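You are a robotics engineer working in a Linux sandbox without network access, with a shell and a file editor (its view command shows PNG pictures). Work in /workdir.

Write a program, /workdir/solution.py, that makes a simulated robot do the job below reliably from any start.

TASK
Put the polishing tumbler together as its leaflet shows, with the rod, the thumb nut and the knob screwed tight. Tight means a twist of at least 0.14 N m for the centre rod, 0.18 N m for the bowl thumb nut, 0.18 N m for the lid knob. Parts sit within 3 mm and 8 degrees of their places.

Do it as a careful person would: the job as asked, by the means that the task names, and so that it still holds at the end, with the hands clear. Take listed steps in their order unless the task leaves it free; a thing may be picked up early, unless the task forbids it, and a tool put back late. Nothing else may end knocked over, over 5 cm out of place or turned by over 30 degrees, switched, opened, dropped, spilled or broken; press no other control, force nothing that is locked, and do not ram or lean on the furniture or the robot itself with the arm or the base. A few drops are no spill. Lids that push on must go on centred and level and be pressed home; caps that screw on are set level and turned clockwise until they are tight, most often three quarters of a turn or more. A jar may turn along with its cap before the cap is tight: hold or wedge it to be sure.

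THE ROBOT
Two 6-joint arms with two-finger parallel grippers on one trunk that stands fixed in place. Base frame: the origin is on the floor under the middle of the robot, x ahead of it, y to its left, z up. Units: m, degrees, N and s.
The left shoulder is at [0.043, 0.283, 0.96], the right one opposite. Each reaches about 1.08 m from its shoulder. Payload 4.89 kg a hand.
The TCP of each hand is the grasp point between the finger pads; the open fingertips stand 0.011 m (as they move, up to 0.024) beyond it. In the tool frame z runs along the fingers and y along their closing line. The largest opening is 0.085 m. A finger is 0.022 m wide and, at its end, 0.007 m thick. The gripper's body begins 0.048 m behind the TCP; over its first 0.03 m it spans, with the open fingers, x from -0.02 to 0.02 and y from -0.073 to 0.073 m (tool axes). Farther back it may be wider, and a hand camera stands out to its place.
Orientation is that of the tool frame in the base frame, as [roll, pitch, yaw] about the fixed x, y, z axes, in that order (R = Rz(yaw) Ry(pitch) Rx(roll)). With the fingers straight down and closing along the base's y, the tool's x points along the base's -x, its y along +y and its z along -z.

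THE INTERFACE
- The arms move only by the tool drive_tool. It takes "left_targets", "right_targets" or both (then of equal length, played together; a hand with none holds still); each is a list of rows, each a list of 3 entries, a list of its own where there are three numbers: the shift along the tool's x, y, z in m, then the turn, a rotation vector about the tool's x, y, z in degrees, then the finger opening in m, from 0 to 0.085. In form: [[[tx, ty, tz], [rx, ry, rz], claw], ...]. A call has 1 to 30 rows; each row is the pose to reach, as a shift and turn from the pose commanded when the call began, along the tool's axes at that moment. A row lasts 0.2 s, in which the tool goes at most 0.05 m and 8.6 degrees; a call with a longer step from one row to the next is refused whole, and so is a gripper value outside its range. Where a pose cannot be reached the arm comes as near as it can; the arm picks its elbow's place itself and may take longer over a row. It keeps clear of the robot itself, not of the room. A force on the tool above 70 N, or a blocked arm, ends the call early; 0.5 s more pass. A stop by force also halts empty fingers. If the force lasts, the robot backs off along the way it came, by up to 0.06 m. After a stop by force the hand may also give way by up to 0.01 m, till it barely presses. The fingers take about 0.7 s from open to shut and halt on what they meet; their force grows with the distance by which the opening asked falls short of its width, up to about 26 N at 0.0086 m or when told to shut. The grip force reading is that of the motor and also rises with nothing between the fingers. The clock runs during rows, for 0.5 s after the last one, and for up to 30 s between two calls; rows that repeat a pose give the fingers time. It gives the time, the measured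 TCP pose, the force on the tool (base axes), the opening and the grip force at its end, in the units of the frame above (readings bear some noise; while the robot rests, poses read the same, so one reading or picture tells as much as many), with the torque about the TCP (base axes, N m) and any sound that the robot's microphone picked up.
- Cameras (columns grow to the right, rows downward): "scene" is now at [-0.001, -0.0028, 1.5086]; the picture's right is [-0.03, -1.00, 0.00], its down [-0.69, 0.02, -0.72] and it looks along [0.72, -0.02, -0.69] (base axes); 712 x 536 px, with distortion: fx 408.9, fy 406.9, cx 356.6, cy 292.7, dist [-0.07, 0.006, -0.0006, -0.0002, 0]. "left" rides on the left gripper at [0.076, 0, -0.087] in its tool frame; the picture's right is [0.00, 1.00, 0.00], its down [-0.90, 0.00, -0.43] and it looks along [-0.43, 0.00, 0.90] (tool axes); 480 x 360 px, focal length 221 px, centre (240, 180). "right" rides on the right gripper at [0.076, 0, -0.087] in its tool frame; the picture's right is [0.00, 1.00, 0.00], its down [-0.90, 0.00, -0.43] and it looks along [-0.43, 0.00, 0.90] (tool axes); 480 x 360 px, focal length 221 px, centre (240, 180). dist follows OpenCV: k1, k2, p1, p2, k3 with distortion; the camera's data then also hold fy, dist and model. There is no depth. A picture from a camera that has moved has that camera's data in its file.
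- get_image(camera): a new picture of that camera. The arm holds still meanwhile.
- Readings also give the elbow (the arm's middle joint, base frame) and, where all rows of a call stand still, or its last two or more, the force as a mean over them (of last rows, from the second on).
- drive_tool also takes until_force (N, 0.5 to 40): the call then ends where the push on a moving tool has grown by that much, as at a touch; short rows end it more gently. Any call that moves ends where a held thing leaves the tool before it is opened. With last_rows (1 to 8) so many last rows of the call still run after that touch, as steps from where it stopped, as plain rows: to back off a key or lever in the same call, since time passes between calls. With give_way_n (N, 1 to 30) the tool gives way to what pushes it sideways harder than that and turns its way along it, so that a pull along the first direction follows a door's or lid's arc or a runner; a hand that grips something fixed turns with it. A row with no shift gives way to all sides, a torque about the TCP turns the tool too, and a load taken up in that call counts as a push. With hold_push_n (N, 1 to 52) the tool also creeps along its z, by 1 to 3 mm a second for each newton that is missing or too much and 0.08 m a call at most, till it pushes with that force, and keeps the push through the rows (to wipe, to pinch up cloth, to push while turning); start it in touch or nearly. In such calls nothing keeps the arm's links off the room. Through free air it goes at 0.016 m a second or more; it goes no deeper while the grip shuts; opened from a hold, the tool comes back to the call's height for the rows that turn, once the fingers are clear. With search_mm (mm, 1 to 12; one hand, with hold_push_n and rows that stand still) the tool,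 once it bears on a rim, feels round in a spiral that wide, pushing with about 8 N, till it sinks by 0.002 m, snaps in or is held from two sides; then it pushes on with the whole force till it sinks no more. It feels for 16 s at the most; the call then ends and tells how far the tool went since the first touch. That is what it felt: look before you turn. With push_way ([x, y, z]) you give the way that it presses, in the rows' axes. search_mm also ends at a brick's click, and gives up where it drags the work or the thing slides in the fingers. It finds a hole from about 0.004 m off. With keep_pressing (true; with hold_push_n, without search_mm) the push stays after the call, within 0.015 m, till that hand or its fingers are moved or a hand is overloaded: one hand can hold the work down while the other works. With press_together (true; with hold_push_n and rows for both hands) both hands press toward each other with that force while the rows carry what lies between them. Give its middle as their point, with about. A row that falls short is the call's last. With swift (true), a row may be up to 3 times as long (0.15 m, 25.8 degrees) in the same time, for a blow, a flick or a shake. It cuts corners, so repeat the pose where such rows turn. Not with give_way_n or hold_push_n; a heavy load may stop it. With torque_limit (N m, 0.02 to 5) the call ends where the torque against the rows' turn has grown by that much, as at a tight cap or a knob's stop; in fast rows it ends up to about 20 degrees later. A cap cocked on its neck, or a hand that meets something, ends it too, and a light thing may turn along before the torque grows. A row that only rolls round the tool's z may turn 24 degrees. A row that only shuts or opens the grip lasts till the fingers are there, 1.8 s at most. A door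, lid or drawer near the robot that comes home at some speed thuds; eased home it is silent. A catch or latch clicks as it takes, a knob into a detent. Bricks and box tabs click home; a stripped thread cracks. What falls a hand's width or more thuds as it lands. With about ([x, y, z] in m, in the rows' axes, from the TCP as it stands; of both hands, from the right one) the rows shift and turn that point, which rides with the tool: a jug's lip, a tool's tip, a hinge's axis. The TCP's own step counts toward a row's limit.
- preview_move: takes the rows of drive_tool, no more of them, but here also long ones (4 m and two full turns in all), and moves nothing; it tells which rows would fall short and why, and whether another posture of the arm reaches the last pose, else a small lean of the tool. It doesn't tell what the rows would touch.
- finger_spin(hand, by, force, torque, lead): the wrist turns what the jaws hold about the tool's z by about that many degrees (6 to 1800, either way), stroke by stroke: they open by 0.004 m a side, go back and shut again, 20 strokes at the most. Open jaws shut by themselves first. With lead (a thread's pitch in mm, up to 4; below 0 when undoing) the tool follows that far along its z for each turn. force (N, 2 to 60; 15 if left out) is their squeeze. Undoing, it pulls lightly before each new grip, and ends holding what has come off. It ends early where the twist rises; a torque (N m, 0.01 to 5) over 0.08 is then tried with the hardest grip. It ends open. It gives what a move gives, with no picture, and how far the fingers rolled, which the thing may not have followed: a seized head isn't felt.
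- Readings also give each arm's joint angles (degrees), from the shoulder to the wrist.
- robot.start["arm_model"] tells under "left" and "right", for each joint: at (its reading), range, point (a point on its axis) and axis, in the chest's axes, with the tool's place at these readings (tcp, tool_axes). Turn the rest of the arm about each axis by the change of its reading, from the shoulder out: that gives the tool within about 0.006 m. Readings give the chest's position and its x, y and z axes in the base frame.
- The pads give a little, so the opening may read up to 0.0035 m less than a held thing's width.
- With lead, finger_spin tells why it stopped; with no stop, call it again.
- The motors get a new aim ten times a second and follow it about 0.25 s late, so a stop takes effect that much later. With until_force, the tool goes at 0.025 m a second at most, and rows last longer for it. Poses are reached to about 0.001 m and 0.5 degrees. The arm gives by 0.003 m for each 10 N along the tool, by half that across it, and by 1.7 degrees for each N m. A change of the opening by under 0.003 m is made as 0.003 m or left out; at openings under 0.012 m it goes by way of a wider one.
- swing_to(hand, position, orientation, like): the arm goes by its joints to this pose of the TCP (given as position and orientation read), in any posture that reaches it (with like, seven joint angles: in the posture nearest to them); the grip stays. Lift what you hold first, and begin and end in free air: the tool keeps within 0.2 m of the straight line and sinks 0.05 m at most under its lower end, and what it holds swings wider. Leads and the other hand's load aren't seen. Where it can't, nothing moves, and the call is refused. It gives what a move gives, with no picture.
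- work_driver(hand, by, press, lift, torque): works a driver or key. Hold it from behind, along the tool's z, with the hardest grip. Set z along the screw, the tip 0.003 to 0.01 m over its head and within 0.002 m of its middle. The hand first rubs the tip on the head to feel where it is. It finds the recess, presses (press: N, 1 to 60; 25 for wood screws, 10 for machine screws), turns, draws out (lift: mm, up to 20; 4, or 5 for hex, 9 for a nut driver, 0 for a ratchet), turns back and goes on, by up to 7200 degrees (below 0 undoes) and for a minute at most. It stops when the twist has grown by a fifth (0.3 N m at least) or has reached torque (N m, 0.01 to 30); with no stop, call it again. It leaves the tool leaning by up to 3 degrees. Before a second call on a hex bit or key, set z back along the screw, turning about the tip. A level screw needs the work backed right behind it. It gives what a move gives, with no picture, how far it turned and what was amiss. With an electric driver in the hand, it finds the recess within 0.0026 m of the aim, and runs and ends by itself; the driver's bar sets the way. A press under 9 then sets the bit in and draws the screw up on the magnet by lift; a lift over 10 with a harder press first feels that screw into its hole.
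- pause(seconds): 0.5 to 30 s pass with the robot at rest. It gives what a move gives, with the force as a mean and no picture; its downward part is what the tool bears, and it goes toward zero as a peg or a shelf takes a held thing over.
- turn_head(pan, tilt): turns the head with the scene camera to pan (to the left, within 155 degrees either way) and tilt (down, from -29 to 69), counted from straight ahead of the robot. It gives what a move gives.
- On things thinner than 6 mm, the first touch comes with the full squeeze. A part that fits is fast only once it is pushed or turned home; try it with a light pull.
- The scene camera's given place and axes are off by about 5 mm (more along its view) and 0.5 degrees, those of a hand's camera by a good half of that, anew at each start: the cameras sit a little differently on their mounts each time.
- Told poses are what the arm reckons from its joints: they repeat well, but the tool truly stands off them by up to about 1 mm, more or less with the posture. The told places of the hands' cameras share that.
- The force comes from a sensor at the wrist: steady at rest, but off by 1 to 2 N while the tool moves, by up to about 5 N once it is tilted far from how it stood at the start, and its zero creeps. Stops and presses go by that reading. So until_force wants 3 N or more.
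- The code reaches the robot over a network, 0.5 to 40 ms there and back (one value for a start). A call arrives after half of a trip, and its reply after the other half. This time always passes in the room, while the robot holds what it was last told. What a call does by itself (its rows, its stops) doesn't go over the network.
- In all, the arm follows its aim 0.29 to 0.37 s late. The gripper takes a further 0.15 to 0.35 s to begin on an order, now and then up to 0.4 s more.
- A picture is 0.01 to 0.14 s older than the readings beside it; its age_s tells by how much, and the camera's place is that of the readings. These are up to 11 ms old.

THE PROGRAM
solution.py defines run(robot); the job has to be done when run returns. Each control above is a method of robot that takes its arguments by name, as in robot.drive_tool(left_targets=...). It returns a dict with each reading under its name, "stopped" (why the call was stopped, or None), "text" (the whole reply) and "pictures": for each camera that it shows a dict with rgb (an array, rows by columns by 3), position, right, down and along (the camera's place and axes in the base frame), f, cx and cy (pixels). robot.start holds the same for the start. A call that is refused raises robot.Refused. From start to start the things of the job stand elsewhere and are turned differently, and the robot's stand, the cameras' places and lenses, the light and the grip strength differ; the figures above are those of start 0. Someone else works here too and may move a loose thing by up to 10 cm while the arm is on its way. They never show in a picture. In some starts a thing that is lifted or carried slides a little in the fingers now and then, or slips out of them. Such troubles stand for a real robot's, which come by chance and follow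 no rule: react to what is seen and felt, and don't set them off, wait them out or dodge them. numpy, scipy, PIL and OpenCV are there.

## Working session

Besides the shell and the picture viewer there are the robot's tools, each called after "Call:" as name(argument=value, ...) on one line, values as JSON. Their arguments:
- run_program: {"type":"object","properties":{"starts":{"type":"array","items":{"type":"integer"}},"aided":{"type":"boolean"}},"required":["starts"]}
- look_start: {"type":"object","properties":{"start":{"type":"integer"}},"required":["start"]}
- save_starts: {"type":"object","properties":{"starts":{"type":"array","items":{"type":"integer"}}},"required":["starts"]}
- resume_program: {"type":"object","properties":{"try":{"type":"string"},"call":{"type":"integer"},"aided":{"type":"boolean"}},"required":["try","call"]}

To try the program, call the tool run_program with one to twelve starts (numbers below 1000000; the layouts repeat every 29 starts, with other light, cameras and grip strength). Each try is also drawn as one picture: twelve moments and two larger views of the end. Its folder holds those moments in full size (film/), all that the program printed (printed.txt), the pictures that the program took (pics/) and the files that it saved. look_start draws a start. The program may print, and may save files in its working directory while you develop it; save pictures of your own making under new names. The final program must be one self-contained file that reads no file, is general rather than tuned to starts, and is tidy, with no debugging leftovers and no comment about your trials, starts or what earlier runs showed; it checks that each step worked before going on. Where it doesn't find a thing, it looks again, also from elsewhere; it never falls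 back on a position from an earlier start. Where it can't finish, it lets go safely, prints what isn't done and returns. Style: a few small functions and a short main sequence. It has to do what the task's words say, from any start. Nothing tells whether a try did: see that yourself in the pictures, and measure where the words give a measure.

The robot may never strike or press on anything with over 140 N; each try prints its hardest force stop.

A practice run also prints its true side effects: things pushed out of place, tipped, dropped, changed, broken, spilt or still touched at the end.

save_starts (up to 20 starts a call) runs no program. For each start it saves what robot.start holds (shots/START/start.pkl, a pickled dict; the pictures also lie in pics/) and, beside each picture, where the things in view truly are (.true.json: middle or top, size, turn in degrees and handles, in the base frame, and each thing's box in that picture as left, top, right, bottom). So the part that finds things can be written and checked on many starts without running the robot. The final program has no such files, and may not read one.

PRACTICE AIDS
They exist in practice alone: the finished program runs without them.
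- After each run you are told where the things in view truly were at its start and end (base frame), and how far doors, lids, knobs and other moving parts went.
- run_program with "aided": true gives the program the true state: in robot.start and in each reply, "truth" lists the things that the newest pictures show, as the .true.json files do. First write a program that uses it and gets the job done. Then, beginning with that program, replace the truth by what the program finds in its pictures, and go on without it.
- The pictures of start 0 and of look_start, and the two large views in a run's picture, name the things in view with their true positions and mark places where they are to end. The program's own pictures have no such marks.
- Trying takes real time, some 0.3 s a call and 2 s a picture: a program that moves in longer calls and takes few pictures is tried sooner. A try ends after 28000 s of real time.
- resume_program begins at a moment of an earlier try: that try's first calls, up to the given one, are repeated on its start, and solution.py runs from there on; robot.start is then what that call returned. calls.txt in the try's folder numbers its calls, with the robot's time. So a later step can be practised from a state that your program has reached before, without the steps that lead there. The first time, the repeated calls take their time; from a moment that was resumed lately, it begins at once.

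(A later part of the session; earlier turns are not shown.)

```bash
cd /workdir; ls; ls dev; wc -l dev/main.py dev/debug.py; sed -n 1,420p dev/main.py
```

```text
dev
pics
runs
shots
solution.py
start0
cache_010_start0.pkl
cache_010_start2.pkl
cache_010_start3.pkl
cache_010_start8.pkl
cache_014_start11.pkl
cache_014_start12.pkl
cache_014_start13.pkl
cache_014_start15.pkl
cache_014_start29.pkl
cache_014_start4.pkl
cache_014_start5.pkl
cache_014_start6.pkl
cache_014_start7.pkl
cache_014_start9.pkl
cache_020_start29.pkl
cache_020_start33.pkl
cache_020_start39.pkl
cache_020_start41.pkl
cache_020_start42.pkl
cache_024_start58.pkl
cache_024_start59.pkl
cache_024_start60.pkl
cache_024_start61.pkl
cache_024_start63.pkl
cache_024_start64.pkl
cache_024_start65.pkl
cache_024_start69.pkl
cache_024_start71.pkl
cache_024_start72.pkl
cache_024_start73.pkl
cal.pkl
collect.py
debug.py
e.py
ed.py
exp1.py
exp2.py
firsts.pkl
lib0.py
logs.py
main.py
main_014.py
main_020.py
mc1.txt
mc2.txt
meas.py
mont.py
rect.py
scenes.pkl
t1.py
t10.py
t11.py
t12.py
t13.py
t14.py
t15.py
t16.py
t17.py
t18.py
t19.py
t2.py
t20.py
t21.py
t22.py
t23.py
t24.py
t25.py
t26.py
t27.py
t28.py
t29.py
t3.py
t30.py
t4.py
t5.py
t6.py
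t7.py
t8.py
t9.py
vis.py
 1175 dev/main.py
  108 dev/debug.py
 1283 total
"""Put the polishing tumbler together in the order of its leaflet.

The parts are found with the hand cameras, set down by touch, and checked by feeling their height.
Lengths are in metres and angles in degrees; the parts' own sizes are in millimetres.
"""
from dataclasses import dataclass, replace
from itertools import product

import cv2
import numpy as np
from numpy.linalg import norm
from scipy.ndimage import binary_fill_holes, distance_transform_edt, gaussian_filter1d
from scipy.spatial.distance import cdist
from scipy.spatial.transform import Rotation

MM = 0.001
UP = np.array([0.0, 0.0, 1.0])
TABLE_TOP, TABLE_DEPTH, TABLE_WIDTH = 0.74, 0.77, 1.07
BOARD = 8 * MM
CELL = 2.5 * MM
WIDE_OPEN = 0.085
ATTEMPTS = 14


class Trouble(Exception):
    """A step did not go as it should, and is to be tried again."""


class GiveUp(Exception):
    """A step cannot be finished."""


# ---------------------------------------------------------------- geometry

def unit(v):
    return v / np.maximum(norm(v, axis=-1, keepdims=True), 1e-9)


def rot(vector):
    return Rotation.from_rotvec(vector, degrees=True).as_matrix()


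def rz(angle):
    return rot([0, 0, angle])


def heading(v):
    return np.degrees(np.arctan2(v[1], v[0]))


def tilt(axis):
    return heading([axis[2], norm(axis[:2])])


def lean(axis):
    """Rotation vector that takes the vertical to this axis."""
    return rz(heading(axis))[:, 1] * tilt(axis)


def line(start, end, step):
    """Evenly spaced points after the start, up to the end."""
    return np.linspace(start, end, int(norm(end - start) / step) + 2)[1:]


def circle(count):
    angles = np.arange(count) * 2 * np.pi / count
    return np.c_[np.cos(angles), np.sin(angles), np.zeros(count)]


def rings(sizes):
    """Points on circles round the z axis, each given by its radius and height in mm."""
    return np.vstack([radius * circle(48) + height * UP for radius, height in sizes]) * MM


def down(yaw, pitch=0):
    """Tool axes: fingers down, camera toward the yaw, fingertips swung that way by the pitch."""
    return rz(yaw) @ rot([0, 180 - pitch, 0])


def fingertips(opening):
    """How far the fingertips stand beyond the TCP."""
    return 0.0242 - 0.0133 * ((opening - 0.012) / 0.073) ** 2


def tcp_for(point, axes, opening, lowest):
    """TCP that aims the fingers at a point, with their lowest corner at the given height."""
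    beyond = (point[2] - lowest - 0.011 * abs(axes[2, 0])) / -axes[2, 2]
    return point + axes[:, 2] * (beyond - fingertips(opening))


def clearance(tcp, axes, opening, points):
    """Distance in mm from the points to a hand's fingers, body and camera, and from that camera to the boards."""
    tip, gap = fingertips(opening) / MM, opening / 2 / MM
    low, high = np.transpose([[(-11, gap - 7, tip - 20), (11, gap + 9, tip)],
                              [(-11, gap - 7, tip - 38), (11, gap + 15, tip - 20)],
                              [(-18, gap, -48), (18, gap + 35, tip - 38)],
                              [(-20, 12, -95), (20, 70, -48)],
                              [(40, 0, -125), (98, 30, -76)]], (1, 0, 2))
    local = (points[norm(points - tcp, axis=1) < 0.22] - tcp) @ axes / MM
    local[:, 1] = abs(local[:, 1])
    camera = (tcp[2] - TABLE_TOP) / MM + axes[2] @ (76, 0, -87) - 30 * abs(axes[2, 1]) - 28
    boxes = norm(local[:, None] - np.clip(local[:, None], low, high), axis=2)
    barrel = np.hypot(*np.maximum([norm(local[:, :2], axis=1) - 41, local[:, 2] + 78], 0))
    return np.c_[boxes, barrel].min(initial=min(camera, 30))


# ---------------------------------------------------------------- the parts

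@dataclass(frozen=True, eq=False)
class Kind:
    """A kind of part. Heights count from its foot, but those of the foot itself from the table."""
    name: str
    colour: str
    shape: list          # convex pieces of its outline, each a list of circles
    rims: list           # sharp circles inside the outline
    level: float         # height of its bulk
    height: float
    width: float = 0     # between the fingers
    grip: float = 0      # height of the fingertips
    face: float = 0      # top of the gripped section
    seat: float = 0      # height of the foot in the finished tumbler
    above: float = 0     # how far over its seat it is let go
    aside: float = 0     # distance of the grip from its axis
    torque: float = 0    # N m at which it counts as tight


BASE = Kind('base', 'white', [[(76.7, 0), (77.9, 12), (74.3, 30), (69.2, 50)]], [(27.7, 50.4)], 40, 62,
            width=44, grip=38, face=50, aside=48.5)
SPRING = Kind('spring', 'steel', [[(7.7, 1), (7.7, 29)]], [], 15, 30,
              width=17, grip=14, face=30, seat=50)
PLATE = Kind('motor plate', 'black', [[(66, 50), (66, 55)], [(22, 0), (22, 50)], [(16, 55), (16, 77)]], [], 55, 89,
             width=32, grip=58, face=77, seat=30)
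CUSHION = Kind('cushion', 'red', [[(46, 0), (46, 4)]], [(17.3, 4), (17.3, 0)], 2, 4,
               width=30, grip=-2, face=4, seat=85, above=30, aside=31)
ROD = Kind('centre rod', 'steel', [[(12.3, 0), (12.3, 27)], [(3.4, 27), (2.4, 89)]], [], 13, 89,
           width=25, grip=18, face=27, seat=107, above=8, torque=0.14)
BOWL = Kind('bowl', 'yellow', [[(51, 0), (72, 25), (75.3, 70)]], [(4.4, 52)], 65, 70,
            width=44, grip=40, face=52, seat=89)
NUT = Kind('thumb nut', 'yellow', [[(13.6, 5), (13.6, 13.5)], [(9, 0), (9, 4)]], [(4.1, 14), (4.1, 0), (9, 0)], 10, 14,
           width=27.6, grip=3, face=14, seat=141, above=7, torque=0.18)
LID = Kind('lid', 'smoke', [[(77, 7), (77, 9.3)]], [(3.4, 25)], 10, 25,
           width=39, grip=12, face=25, seat=153)
WASHER = Kind('washer', 'red', [[(13, 0.5), (13, 5)]], [], 2.5, 5,
              width=26, grip=0, face=5, seat=178)
KNOB = Kind('knob', 'black', [[(16.8, 5), (16.8, 15), (13.7, 19)], [(11, 0), (11, 4)]],
            [(13.7, 19), (11, 0), (4, 0)], 12, 19, width=33.6, grip=4, face=19, seat=183, above=3, torque=0.18)
LEAFLET = [SPRING] * 4 + [PLATE, CUSHION, ROD, BOWL, NUT, LID, WASHER, KNOB]
LARGE = [BOWL, PLATE, BASE, LID, CUSHION]
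SMALL = [WASHER, NUT, KNOB, ROD, SPRING]
REVERSIBLE = [SPRING, CUSHION, WASHER]
POSTS = 52 * MM * circle(4)
PITCH = 1.25


@dataclass(eq=False)
class Part:
    kind: Kind
    foot: np.ndarray
    axis: np.ndarray
    turn: float = 0      # of the base's posts or the plate's pins
    score: float = 0     # how well it fits the pictures
    felt: bool = False   # whether it is known by touch, as standing too high on its seat

    @property
    def axes(self):
        return rot(lean(self.axis)) @ rz(self.turn)

    @property
    def middle(self):
        return self.at(self.kind.level)

    @property
    def bottom(self):
        return self.points()[:, 2].min()

    @property
    def upright(self):
        return tilt(self.axis) < 1

    def at(self, height):
        return self.foot + self.axis * height * MM

    def place(self, points):
        return self.foot + points @ self.axes.T

    def points(self):
        kind = self.kind
        hub = [(kind.width / 2, kind.face), (3, kind.height), (3, 0.65 * kind.height)]
        return self.place(rings(sum(kind.shape, hub)))

    def pointing(self, axis):
        """The part turned about its middle."""
        return replace(self, foot=self.middle - axis * self.kind.level * MM, axis=axis)


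# ---------------------------------------------------------------- seeing

def sample(image, pixels):
    return cv2.remap(image, pixels.astype(np.float32), None, cv2.INTER_LINEAR)


def project(picture, points, error=(0,) * 6):
    """Pixels of points; error is the shift (mm) and turn (0.1 degree) of the camera on its mount."""
    axes = np.transpose([picture['right'], picture['down'], picture['along']])
    local = ((points - picture['position']) @ axes - np.multiply(error[:3], MM)) @ rot(np.divide(error[3:], 10))
    flat = local[..., :2] / np.maximum(local[..., 2:], 0.01)
    spread = np.minimum((flat ** 2).sum(axis=-1, keepdims=True), 3)
    k1, k2 = picture.get('dist', (0, 0))[:2]
    focal = picture['f'], picture.get('fy', picture['f'])
    return flat * (1 + k1 * spread + k2 * spread ** 2) * focal + (picture['cx'] - 0.5, picture['cy'] - 0.5)


def chroma(rgb, blur):
    """Logarithms of red and blue over green, and of green."""
    logs = np.log(cv2.GaussianBlur(rgb.astype(np.float32), (0, 0), blur) + 4)
    return logs[..., ::2] - logs[..., 1:2], logs[..., 1]


def table_tint(rgb):
    """The green of the table as this camera shows it: the greenest of the picture's dull colours."""
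    hues, light = chroma(rgb, 1.4)
    hues = hues[(abs(hues @ (1, -1) - 0.22) < 0.26) & (light > np.log(45)) & (rgb.max(axis=2) < 235)]
    tint = np.median(hues[hues.sum(axis=1).argsort()[:len(hues) // 10]], axis=0)
    for spread in (0.06, 0.06, 0.05, 0.04):
        tint = np.median(hues[norm(hues - tint, axis=1) < spread], axis=0)
    return tint


def colour_maps(rgb, tint):
    """For each colour a picture that is 1 where it shows and -1 where it doesn't."""
    hues, light = chroma(rgb, 0.7)
    red, blue = np.moveaxis(hues - tint, 2, 0)
    grey = 0.64 * red + 0.77 * blue     # zero on both the table and the wooden boards
    ground = abs(grey) < 0.04
    grey -= np.median(grey[ground])
    glare = (light - 5.42) / 0.05
    light = light - np.median((light - 1.2 * red)[ground])
    neutral = np.minimum((grey - 0.065) / 0.04, (0.3 - abs(red - 0.15)) / 0.05)
    warm = np.minimum((grey - 0.04) / 0.03, (red - blue) / 0.04)
    tests = {'red': [(red - 0.6) / 0.2],
             'yellow': [(-0.17 - grey) / 0.1],
             'steel': [cv2.morphologyEx(neutral, cv2.MORPH_CLOSE, np.ones((3, 3)))],
             'black': [neutral, (-0.1 - light) / 0.2],
             'smoke': [(grey - 0.045) / 0.03, (blue - red + 0.02) / 0.04, (light + 0.2) / 0.1, -glare],
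             'white': [np.maximum(warm, glare), (blue + 0.08) / 0.05, (light + 0.1) / 0.2],
             'green': [(0.06 - abs(grey)) / 0.03, (0.08 - abs(red + 0.01)) / 0.03, -glare],
             'wood': [(0.09 - abs(grey + 0.03)) / 0.03, (0.17 - abs(blue + 0.27)) / 0.03, (red - 0.06) / 0.03]}
    return {name: np.clip(np.min(test, axis=0), -1, 1).astype(np.float32) for name, test in tests.items()}


class View:
    """A picture from a hand's camera, taken with the fingers wide open."""

    def __init__(self, picture, arm):
        self.picture, self.arm = picture, arm
        self.rgb = cv2.GaussianBlur(picture['rgb'].astype(np.float32), (0, 0), 0.7)
        self.maps = colour_maps(picture['rgb'], arm.tint)
        self.clear = np.ones(self.rgb.shape[:2], np.float32)
        self.clear[208:, :172] = self.clear[208:, 308:] = self.clear[320:] = 0

    def project(self, points):
        return project(self.picture, points, self.arm.mount)

    def hide(self, part):
        """Leave out the pixels of a part that is already accounted for."""
        for piece in part.kind.shape:
            hull = cv2.convexHull(self.project(part.place(rings(piece))).round().astype(np.int32))
            cv2.fillConvexPoly(self.clear, hull, 0)
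            cv2.polylines(self.clear, [hull], True, 0, 7)


def top_view(views, colour, grid):
    """How strongly the views agree on a colour at the points of a grid."""
    total, weights = 0, 0.05
    for view in views:
        pixels = view.project(grid)
        weight = sample(view.clear, pixels) * (0.3 / norm(grid - view.picture['position'], axis=-1)) ** 4
        total, weights = total + weight * sample(view.maps[colour], pixels), weights + weight
    return (total / weights).astype(np.float32)


def best_match(kind, axes, height, views, grid, allowed):
    """The place on the grid, and the one of the axes, where the part's plan fits its colour best."""
    seen = top_view(views, kind.colour, grid + height * UP)
    cells = np.transpose([grid[0, 1] - grid[0, 0], grid[1, 0] - grid[0, 0]]) / CELL ** 2
    pieces, matches = kind.shape if kind is ROD else kind.shape[:1], []
    for axis in axes:
        part = Part(kind, -axis * kind.level * MM, axis)
        pattern = 0
        for piece in pieces:
            hull = cv2.convexHull((part.place(rings(piece)) @ cells + 40).round().astype(np.int32))
            inside = cv2.fillConvexPoly(np.zeros((81, 81), np.float32), hull, 1)
            around = cv2.dilate(inside, np.ones((9, 9))) - cv2.dilate(inside, np.ones((3, 3)))
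            for radius, _ in kind.rims if kind in (BASE, CUSHION) else ():
                cv2.circle(inside, (40, 40), int(radius * MM / CELL), -1, -1)
            pattern += inside / abs(inside).sum() - around / around.sum()
        score = cv2.filter2D(seen, -1, pattern) * allowed / (2 * len(pieces))
        foot = part.foot + grid.reshape(-1, 3)[score.argmax()] + height * UP
        matches.append(replace(part, foot=foot, score=score.max()))
    return max(matches, key=lambda match: match.score)


def border(part, view, piece):
    """Points of a convex piece, in the part's frame, that lie on its border in a view; their pixels and normals."""
    pixels = view.project(part.place(piece))
    hull = cv2.convexHull(pixels.astype(np.float32), returnPoints=False)[:, 0]
    hull = np.r_[hull, hull[0]]
    sides = np.diff(pixels[hull], axis=0)
    way = np.r_[0, (norm(sides, axis=1) + 2).cumsum()]
    stops = np.linspace(0, way[-1], int(min(way[-1] / 4, 100)), endpoint=False)
    points = [np.interp(stops, way, column) for column in np.c_[piece, pixels][hull].T]
    return np.c_[np.transpose(points), unit(sides[np.searchsorted(way, stops, 'right') - 1, ::-1] * (1, -1))]


def outline(part, view, with_rims):
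    """The same for the outline of a whole part."""
    kind = part.kind
    pieces = [rings(piece) for piece in kind.shape]
    if kind is ROD:     # the lower half of its socket mirrors the ground
        pieces[0] = pieces[0][part.place(pieces[0])[:, 2] > part.middle[2] - 2 * MM]
    borders, shown = [border(part, view, piece) for piece in pieces], []
    for own in borders:
        for other in [other for other in borders if other is not own]:
            own = own[((own[:, None, 3:5] - other[:, 3:5]) * other[:, 5:]).sum(axis=2).max(axis=1) > 1]
        shown.append(own)
    from_above = (view.picture['position'] - part.middle) @ part.axis > 0
    for radius, height in kind.rims:
        if with_rims and from_above == (height > 0):
            own = border(part, view, rings([(radius, height)]))
            shown.append(own[(cdist(own[:, 3:5], np.vstack(shown)[:, 3:5]) > 3).all(axis=1)])
    return np.hsplit(np.vstack(shown), [3, 5])


def edges(part, view, reach):
    """Match the outline to the picture within reach pixels: by colour from afar, then by contrast."""
    sharp = reach < 5 and part.kind.colour != 'steel'
    points, pixels, normals = outline(part, view, sharp)
    steps = np.arange(-reach, reach + 0.1, 0.25)
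    lines = pixels[:, None] + steps[:, None] * normals[:, None]
    clear = sample(view.clear, lines) > 0.99
    if sharp:
        strength = norm(gaussian_filter1d(sample(view.rgb, lines), 2, 1, order=1, mode='nearest'), axis=2) - 0.6
    else:
        strength = (sample(view.maps[part.kind.colour], lines) * clear).cumsum(axis=1)
    best = np.arange(len(lines)), strength.argmax(axis=1)
    visible = clear[:, len(steps) // 2]
    found = visible & np.roll(clear, -4, axis=1)[best] & (strength[best] > 0) & (abs(steps[best[1]]) <= reach - 1)
    return view, points[found], normals[found], lines[best][found], visible.sum()


def fit(part, views, freedoms, far=(), calibrate=False):
    """Move a part along the first of x, y, z and two tilts till its outline lies on the views' edges."""
    def posed(x):
        if calibrate:
            views[0].arm.mount = x[5:]
        return replace(part, foot=part.foot + x[:3] * MM).pointing(part.axes @ rot([*x[3:5] * 4, 0]) @ UP)

    def misfit(x):
        moved = posed(x)
        return np.concatenate([((view.project(moved.place(points)) - pixels) * normals).sum(axis=1)
                               for view, points, normals, pixels, _ in matches])

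    x, free = np.zeros(11), np.eye(11)[np.r_[np.arange(5) < freedoms, [calibrate] * 6]]
    prior = np.diag(free @ ([0.01, 0.01, 0.2, 2, 2] + [0.1] * 6))
    for reach in (*far, 12, 9, 7, 6, 5, 5, 4, 3.5, 3, 3, 2.5, 2.5):
        matches = [edges(posed(x), view, reach) for view in views]
        off = misfit(x)
        slopes = np.array([misfit(x + 0.1 * step) - off for step in free]) / 0.1
        weighted = slopes / (1 + (4 * off / reach) ** 2)
        x = x - np.linalg.solve(weighted @ slopes.T + prior, weighted @ off + prior @ free @ x) @ free
    return replace(posed(x), score=np.exp(-misfit(x) ** 2 / 2).sum() / max(sum(m[-1] for m in matches), 60))


def find(kind, views, grid, allowed, height=None):
    """The best-fitting pose of a part that stands or, if it is a long one, lies."""
    fits = [fit(best_match(kind, [UP], height or max(kind.level + 6, 17) * MM, views, grid, allowed), views, 3)]
    if kind in (SPRING, ROD):
        fits.append(fit(best_match(kind, circle(60), height or 15 * MM, views, grid, allowed), views, 5))
    return max(fits, key=lambda part: part.score)


def any_way_up(part, views):
    """The part as it was found, unless it fits clearly better leaning, on its side or upside down."""
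    axes = np.r_[[UP, -UP], *(unit(circle(8) + rise * UP) for rise in (1.6, 0.5, -0.5, -1.6))]
    far = (40, 30, 20) if part.kind in LARGE else (16,)
    other = max((fit(part.pointing(axis), views, 5, far) for axis in axes), key=lambda other: other.score)
    margin = 0.2 if part.kind is SPRING else 0.06
    return other if other.score > part.score + margin and other.axis @ part.axis < 0.995 else part


def settle(part):
    """Take a part that is seen about level, or about on the table or a board, as being just so."""
    if part.kind in REVERSIBLE and part.axis[2] < 0:
        part = part.pointing(-part.axis)
    if tilt(part.axis) < 5:
        part = part.pointing(UP)
    if part.kind in (SPRING, ROD) and abs(part.axis[2]) * part.kind.height < 7:
        part = part.pointing(unit(part.axis * (1, 1, 0)))
    bias = 2.5 * MM * (part.kind is SPRING)     # its underside mirrors the ground
    gap = min((part.bottom - bias - TABLE_TOP - floor for floor in (0, BOARD)), key=abs)
    return replace(part, foot=part.foot - (bias + gap * (gap < 3 * MM)) * UP)


def post_turn(part, views):
    """The turn of the base's four posts, or of the four dots over the plate's pins."""
    marks = rings([(5, 55)] if part.kind is PLATE else [(5, 50), (5, 55), (5, 60), (3.3, 62)])
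    turns = np.arange(0, 90, 0.25)
    points = np.array([replace(part, turn=turn).place(np.vstack(POSTS[:, None] + marks)) for turn in turns])
    contrast = 0
    for view in views:
        slope = np.hypot(*np.gradient(view.rgb.mean(axis=2))) * view.clear
        contrast += np.sqrt(sample(slope, view.project(points))).sum(axis=1)
    return turns[gaussian_filter1d(contrast, 2, mode='wrap').argmax()]


class Table:
    """The table top; a wall runs along its right edge."""

    def __init__(self, picture):
        hues, light = chroma(picture['rgb'], 1.4)
```

```bash
cd /workdir; sed -n 420,800p dev/main.py
```

```text
        hues, light = chroma(picture['rgb'], 1.4)
        green = norm(hues - table_tint(picture['rgb']), axis=2) < 0.08
        green = np.float32(green & (abs(light - np.median(light[green])) < 0.55))
        yaws = round(heading(picture['along'])) + np.arange(-50, 51)
        self.locate(lambda grid: sample(green, project(picture, grid)), yaws)

    def locate(self, green, yaws):
        """Lay the table's rectangle over what a function of a grid shows as green."""
        room = np.dstack([*np.mgrid[0.2:1.8:0.01, -1:1:0.01], np.full((160, 200), TABLE_TOP)])
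        inside = np.pad(np.ones((round(TABLE_DEPTH / 0.01), round(TABLE_WIDTH / 0.01)), np.float32), 4)
        pattern = 1.03 * inside - cv2.blur(inside, (7, 7))
        scores = np.array([cv2.filter2D(green(room @ rz(yaw).T), -1, pattern, borderType=cv2.BORDER_CONSTANT)
                           for yaw in yaws])
        index, row, column = np.unravel_index(scores.argmax(), scores.shape)
        self.yaw = yaws[index]
        self.axes = rz(self.yaw)
        self.front = self.axes @ (room[row, column] - (TABLE_DEPTH / 2, 0, 0))
        deep, across = np.mgrid[0:TABLE_DEPTH:CELL, -TABLE_WIDTH / 2:TABLE_WIDTH / 2:CELL]
        self.grid = self.at(np.dstack([deep, across, 0 * deep]))

    def at(self, offsets):
        return self.front + offsets @ self.axes.T

    def from_front(self, point):
        return (point - self.front) @ self.axes[:, 0]

    def from_wall(self, point):
        return (point - self.front) @ self.axes[:, 1] + TABLE_WIDTH / 2


# ---------------------------------------------------------------- moving

class Arm:
    def __init__(self, robot, side, table):
        self.robot, self.side, self.table = robot, side, table
        self.inward = 1 if side == 'right' else -1
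        self.shoulder = np.add(robot.start['chest position'], robot.start['arm_model'][side]['point'][0])
        self.opening, self.tint, self.mount = WIDE_OPEN, None, np.zeros(6)
        self.read(robot.start)

    def read(self, reply):
        self.tcp = np.array(reply[f'{self.side}_position'])
        self.axes = Rotation.from_euler('xyz', reply[f'{self.side}_orientation'], degrees=True).as_matrix()
        self.width = reply[f'{self.side}_width']
        return reply.get('stopped')

    def posture(self, tcp, axes):
        """For a tool pose: the way from shoulder to wrist, the arm's heading and the hand's roll."""
        hand = tcp - 0.242 * axes[:, 2] - self.shoulder
        yaw = heading(hand) - self.inward * np.degrees(np.arcsin(0.134 / max(norm(hand[:2]), 0.134)))
        across = rz(yaw)[:, 1]
        link = unit(np.cross(axes[:, 2], across))
        return hand - 0.1 * link - self.inward * 0.134 * across, yaw, heading(link @ axes * (-1, 1, 1))

    def within(self, tcp, axes):
        """The nearest TCP at this height that is in reach and keeps the wrist off the wall."""
        for _ in range(8):
            wrist = self.posture(tcp, axes)[0]
            shift = unit(wrist * (1, 1, 0)) * (np.clip(norm(wrist), 0.22, 0.812) - norm(wrist))
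            shift += self.table.axes[:, 1] * max(0.06 - self.table.from_wall(self.shoulder + wrist), 0)
            if not shift.any():
                break
            tcp = tcp + shift
        return tcp

    def short(self, point):
        """The way from a point into the reach of the upright hand."""
        return self.within(point, down(heading(point - self.shoulder))) - point

    def reaches(self, tcp, axes):
        wrist, _, roll = self.posture(tcp, axes)
        return 0.22 < norm(wrist) < 0.812 and abs(roll) < 160 and self.table.from_wall(self.shoulder + wrist) > 0.06

    def room(self, tcp, axes, opening, points):
        """Distance in mm from the points to the hand and the three joints of the wrist."""
        wrist, yaw, _ = self.posture(tcp, axes)
        first = self.shoulder + wrist
        joints = [first, first + self.inward * 0.134 * rz(yaw)[:, 1], tcp - 0.242 * axes[:, 2]]
        return min(clearance(tcp, axes, opening, points), cdist(joints, points).min(initial=1) / MM - 65)

    def drive(self, poses, **limits):
        """Run through poses, one to a row, and tell what stopped the arm, if anything."""
        for first in range(0, len(poses), 30):
            rows = [[((tcp - self.tcp) @ self.axes).tolist(),
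                     Rotation.from_matrix(self.axes.T @ axes).as_rotvec(degrees=True).tolist(), self.opening]
                    for tcp, axes in poses[first:first + 30]]
            stopped = self.read(self.robot.drive_tool(**{f'{self.side}_targets': rows}, **limits))
            if stopped:
                return stopped
        return None

    def move(self, tcp, axes):
        """Go straight through free air, rolling the hand the way that its last joint allows."""
        def coordinates(place, frame):
            _, yaw, roll = self.posture(place, frame)
            slant = lean(-frame[:, 2])
            return np.r_[place, slant[:2], yaw - roll + heading(-rz(roll - yaw) @ rot(-slant) @ frame[:, 0])]

        start, end = coordinates(self.tcp, self.axes), coordinates(tcp, axes)
        way = end - start
        count = int(max(norm(way[:3]) / 0.035, (norm(way[3:5]) + abs(way[5])) / 8)) + 1
        poses, last = [], self.tcp
        for row in [*np.linspace(start, end, count + 1)[1:], end]:
            frame = rot([*row[3:5], 0]) @ down(row[5])
            place = self.within(row[:3], frame)
            poses += [(point, frame) for point in line(last, place, 0.045)]
            last = place
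        stopped = self.drive(poses)
        if stopped:
            raise Trouble(stopped)

    def creep(self, tcp, force=4, step=2 * MM):
        """Go slowly toward a place; tell whether something stops the hand twice at one point of the way."""
        last = np.inf
        while self.drive([(point, self.axes) for point in line(self.tcp, tcp, step)], until_force=force):
            if norm(self.tcp - last) < 1.5 * MM:
                return True
            last = self.tcp
        return False

    def fingers(self, opening):
        self.opening = opening
        self.drive([(self.tcp, self.axes)])

    def view(self):
        picture = self.robot.get_image(camera=self.side)['pictures'][self.side]
        if self.tint is None:
            self.tint = table_tint(picture['rgb'])
        return View(picture, self)

    def rest_pose(self):
        yaw = -self.inward * max(0, -self.inward * self.table.yaw)
        return self.shoulder + rz(yaw) @ (0.38, 0.1 * self.inward, 0.14), down(yaw)


# ---------------------------------------------------------------- the bench

class Bench:
    """The arms, and all that is known of the things on the table."""

    def __init__(self, robot):
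        self.table = Table(robot.start['pictures']['scene'])
        self.arms = [Arm(robot, side, self.table) for side in ('left', 'right')]
        self.base = None                 # as last measured
        self.gauged_by = None            # the arm whose camera measured it
        self.turner = None               # the arm that turns the screws
        self.done = 0                    # steps of the leaflet
        self.surveys = 0                 # looks over the whole table
        self.loose = []                  # parts still to be fitted
        self.scenery = np.zeros((0, 3))  # points on the leaflet and other things that are no parts
        self.boards = np.zeros((0, 3))   # points on the two boards
        self.spots = []                  # bare, flat places, each with its radius
        self.failed = []                 # grasps that came to nothing
        self.reserved = None             # a grasp for which room is being made
        self.vain = []                   # places at which the next part was sought in vain

    def seat(self, step):
        kind = LEAFLET[step]
        post = POSTS[step] if kind is SPRING else 0
        return Part(kind, self.base.place(post + kind.seat * MM * UP), UP, self.base.turn)

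    def tumbler(self):
        return [self.base, *map(self.seat, range(self.done))] if self.base else []

    def crown(self):
        """The topmost large part of the tumbler, by which the cameras know it."""
        return [part for part in self.tumbler() if part.kind in (BASE, PLATE, BOWL, LID)][-1]

    def nearest_arm(self, *parts):
        return min(self.arms, key=lambda arm: sum(norm(part.foot - arm.shoulder) for part in parts))

    def points(self, *without):
        parts = [part.points() for part in self.tumbler() + self.loose if part not in without]
        return np.vstack([np.zeros((0, 3)), *parts])

    def obstacles(self, *without):
        return np.r_[self.points(*without), self.scenery]

    def top(self, start, end, without=None):
        """Height of the tallest part near a line."""
        points = self.points(without)
        near = (cdist(points[:, :2], np.linspace(start, end, 20)[:, :2]) < 0.11).any(axis=1)
        return points[near, 2].max(initial=TABLE_TOP + 0.03)


def travel(bench, arm, tcp, axes, load=None):
    """Bring a hand, over all that is in the way, to a pose; the other arm makes room first."""
    for other in bench.arms:
        if other is not arm:
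            park(bench, other)
    hop(bench, arm, tcp, axes, load)


def hop(bench, arm, tcp, axes, load=None):
    height = bench.top(arm.tcp, tcp, load) + 0.045 + (load.kind.grip * MM + 0.01 if load else 0)
    if arm.tcp[2] < height - 0.003:
        arm.move(np.r_[arm.tcp[:2], height], arm.axes)
    if tcp[2] < height - 0.003:
        arm.move(np.r_[tcp[:2], height], axes)
    arm.move(tcp, axes)


def park(bench, arm):
    tcp, axes = arm.rest_pose()
    if norm(arm.within(tcp, axes) - arm.tcp) > 0.02:
        hop(bench, arm, tcp, axes)


def survey_views(bench):
    """Pictures of the whole table, each time from other places, each from the hand that is nearer."""
    views, shift = [], 0.04 * np.sin(np.multiply((2.4, 1.7, 0), bench.surveys))
    bench.surveys += 1
    for deep, across, pitch in ((0.13, 0.3, 0), (0.3, 0.3, 15), (0.3, 0.08, 15), (0.13, 0.08, 0),
                                (0.13, -0.13, 0), (0.13, -0.31, 0), (0.33, -0.31, 15), (0.33, -0.13, 15)):
        tcp, axes = bench.table.at(shift + (deep, across, 0.25)), down(bench.table.yaw, pitch)
        arm = min(bench.arms, key=lambda arm: norm(tcp - arm.shoulder))
        travel(bench, arm, arm.within(tcp, axes), axes)
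        views.append(wide_view(arm))
    return views


def wide_view(arm):
    if arm.opening != WIDE_OPEN:
        arm.fingers(WIDE_OPEN)
    return arm.view()


def roomy(grid, bare):
    room = distance_transform_edt(np.pad(bare, 1))[1:-1:6, 1:-1:6] * CELL
    return list(zip(grid[::6, ::6][room > 0.025], room[room > 0.025]))


def map_table(bench, views):
    """Note the bare places and the scenery, and return the cells on which a part may lie."""
    grid = bench.table.grid
    green, wood = top_view(views, 'green', grid), top_view(views, 'wood', grid + BOARD * UP)
    other = (np.maximum(green, wood) < -0.1) | (top_view(views, 'steel', grid + 5 * MM * UP) > 0.1)
    other = cv2.morphologyEx(np.uint8(other), cv2.MORPH_CLOSE, np.ones((5, 5)))
    other = cv2.morphologyEx(np.uint8(binary_fill_holes(other)), cv2.MORPH_OPEN, np.ones((21, 21)))
    other = np.maximum.accumulate(other, axis=0) > 0
    heights = np.minimum(other.cumsum(axis=0) * CELL * 1.6, 0.26)   # as steep and as tall as the leaflet
    bench.scenery = (grid + heights[..., None] * UP)[::4, ::4][other[::4, ::4]]
    covered = distance_transform_edt(abs(green) + abs(wood) > 0.4) < 4
    nearest = tuple(distance_transform_edt(np.maximum(green, wood) < 0.4, return_indices=True)[1])
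    green, wood = (np.where(covered, ground[nearest], ground) for ground in (green, wood))
    bench.boards = grid[::4, ::4][wood[::4, ::4] > 0.3]
    plain = bench.table.from_wall(grid) < bench.table.from_wall(bench.base.foot)     # the other board has pegs
    bench.spots = roomy(grid, cv2.blur(green, (3, 3)) > 0.2) + roomy(grid + BOARD * UP, plain & (wood > 0))
    in_reach = np.any([norm(grid - arm.shoulder, axis=2) < 1.15 for arm in bench.arms], axis=0)
    return in_reach & (distance_transform_edt(np.pad(~other[2:-2, 2:-2], 2)) > 3)


def survey(bench):
    """Look over the table and note where the tumbler and all loose parts are."""
    def search(kind, allowed, height=None):
        due = kind is LEAFLET[bench.done]
        for place in bench.vain if due and bench.surveys % 2 else ():
            allowed = allowed & (norm((bench.table.grid - place)[..., :2], axis=2) > 0.025)
        part = find(kind, views, bench.table.grid, allowed, height)
        if due and part.score < 0.45:
            part = any_way_up(part, views)
        if part.score > 0.2:
            found.append(settle(part))
            for view in views:
                view.hide(part)

    views, found = survey_views(bench), []
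    bench.table.locate(lambda grid: top_view(views, 'green', grid), bench.table.yaw + np.arange(-3, 3.1, 0.5))
    crown = bench.crown() if bench.base else Part(BASE, TABLE_TOP * UP, UP)
    near = norm((bench.table.grid - crown.foot)[..., :2], axis=2) < 0.12
    search(crown.kind, near | (bench.done == 0), crown.middle[2] - TABLE_TOP)
    if not found:
        raise Trouble('the tumbler is not to be seen')
    bench.base = Part(BASE, np.r_[found.pop().foot[:2], TABLE_TOP], UP, crown.turn)
    bench.gauged_by = None
    for view, part in product(views, bench.tumbler()):
        view.hide(part)
    wanted = sorted(LEAFLET[bench.done:], key=(LARGE + SMALL).index)
    for kind in [kind for kind in wanted if kind in LARGE]:
        search(kind, True)
    allowed = map_table(bench, views)
    for kind in [kind for kind in wanted if kind in SMALL]:
        search(kind, allowed)
    bench.loose = found


def close_views(bench, arm, part):
    """Three pictures from around a part, with the other parts left out."""
    offset = np.array([part.kind.shape[0][-1][0] * MM / 2 + 0.005, 0, 0.1])
    obstacles, views = bench.obstacles(), []
    for roll in (-100, 100, 0):
        poses = []
        for pitch in (0, 10, 20, 30, 45):
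            axes = down(heading(part.middle - arm.shoulder), pitch) @ rz(roll + 30 * np.sin(2 * bench.surveys - 2))
            tcp = part.middle - axes @ offset
            tcp[2] = max(tcp[2], bench.top(tcp, tcp) + 0.045)
            near = arm.within(tcp, axes)
            poses.append((pitch + norm(near - tcp) / MM - 5 * arm.room(near, axes, WIDE_OPEN, obstacles), near, axes))
        travel(bench, arm, *min(poses, key=lambda pose: pose[0])[1:])
        views.append(wide_view(arm))
    return views


def gauge(bench, arm):
    """Measure where the tumbler stands; the first such look also calibrates the hand's camera."""
    crown = bench.crown()
    views = close_views(bench, arm, crown)
    seen = fit(crown, views, 2, calibrate=not arm.mount.any())
    if seen.score < 0.5:
        raise Trouble('the tumbler is not where it was')
    bench.base.foot = np.r_[seen.foot[:2], TABLE_TOP]
    if crown.kind is BASE and (bench.done == 0 or norm(seen.foot - crown.foot) > 3 * MM):
        bench.base.turn += (post_turn(seen, views) - crown.turn + 45) % 90 - 45
    bench.gauged_by = arm


def lies_true(bench, arm, plate):
    """Look whether the motor plate lies centred, with its pins over the springs."""
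    views = close_views(bench, arm, plate)
    seen = fit(plate, views, 2)
    shift, twist = seen.foot - plate.foot, (post_turn(seen, views) - plate.turn + 45) % 90 - 45
    plate.foot, plate.turn = seen.foot, plate.turn + twist
    return norm(shift) < 4 * MM and abs(twist) < 6


def inspect(bench, arm, part):
    """Measure the pose of a loose part from near by."""
    views = close_views(bench, arm, part)
    for view, other in product(views, bench.tumbler() + bench.loose):
        if other is not part and norm((other.foot - part.foot)[:2]) > 0.01:
            view.hide(other)
    offsets = np.dstack([*np.mgrid[-60:61, -60:61] * CELL, np.zeros((121, 121))])
    grid = np.r_[part.middle[:2], TABLE_TOP] + offsets
    seen = find(part.kind, views, grid, norm(offsets, axis=2) < 0.03, part.middle[2] - TABLE_TOP)
    seen = settle(any_way_up(seen, views))
    if seen.score < (0.35 if part.kind.colour == 'steel' else 0.5):
        bench.vain.append(part.middle)
        raise Trouble(f'the {part.kind.name} is not where it was')
    part.foot, part.axis, part.score = seen.foot, seen.axis, seen.score
    wood = cv2.blur(top_view(views, 'wood', grid + BOARD * UP), (3, 3))
    elsewhere = abs(bench.boards - grid[60, 60]).max(axis=1) > 60 * CELL
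    bench.boards = np.r_[bench.boards[elsewhere], grid[::3, ::3][wood[::3, ::3] > 0.3]]
    if part.kind is PLATE:
        part.turn = post_turn(part, views)


# ---------------------------------------------------------------- planning

@dataclass(eq=False)
class Grasp:
    arm: Arm
    part: Part           # as it was when it was taken
    tcp: np.ndarray
    axes: np.ndarray
    width: float         # of the part between the fingers
    opening: float       # of the fingers on their way there
    bite: float          # how far they overlap the part
    cost: float

    def bringing(self, goal):
        """The tool pose that brings the part to a goal."""
        turn = goal.axes @ self.part.axes.T
        return goal.foot + turn @ (self.tcp - self.part.foot), turn @ self.axes

    def holds(self):
        return max(self.width - 6 * MM, 2 * MM) < self.arm.width < self.width + 3.5 * MM

    def room(self, points):
        return self.arm.room(self.tcp, self.axes, self.opening, points)

    def effort(self, goal, obstacles, rise=0.03):
        """Cost of holding the part at a goal and of raising it from there; infinite where that won't do."""
        tcp, axes = self.bringing(goal)
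        slant = tilt(-axes[:, 2])
        if slant > 56 or not (self.arm.reaches(tcp, axes) and self.arm.reaches(tcp + rise * UP, axes)):
            return np.inf
        room, roll = self.arm.room(tcp, axes, self.opening, obstacles), abs(self.arm.posture(tcp, axes)[2])
        return slant ** 1.5 / 5 + 100 * abs(axes[2, 1]) + (roll / 60) ** 3 + 100 / room if room > 1 else np.inf


def approaches(part):
```

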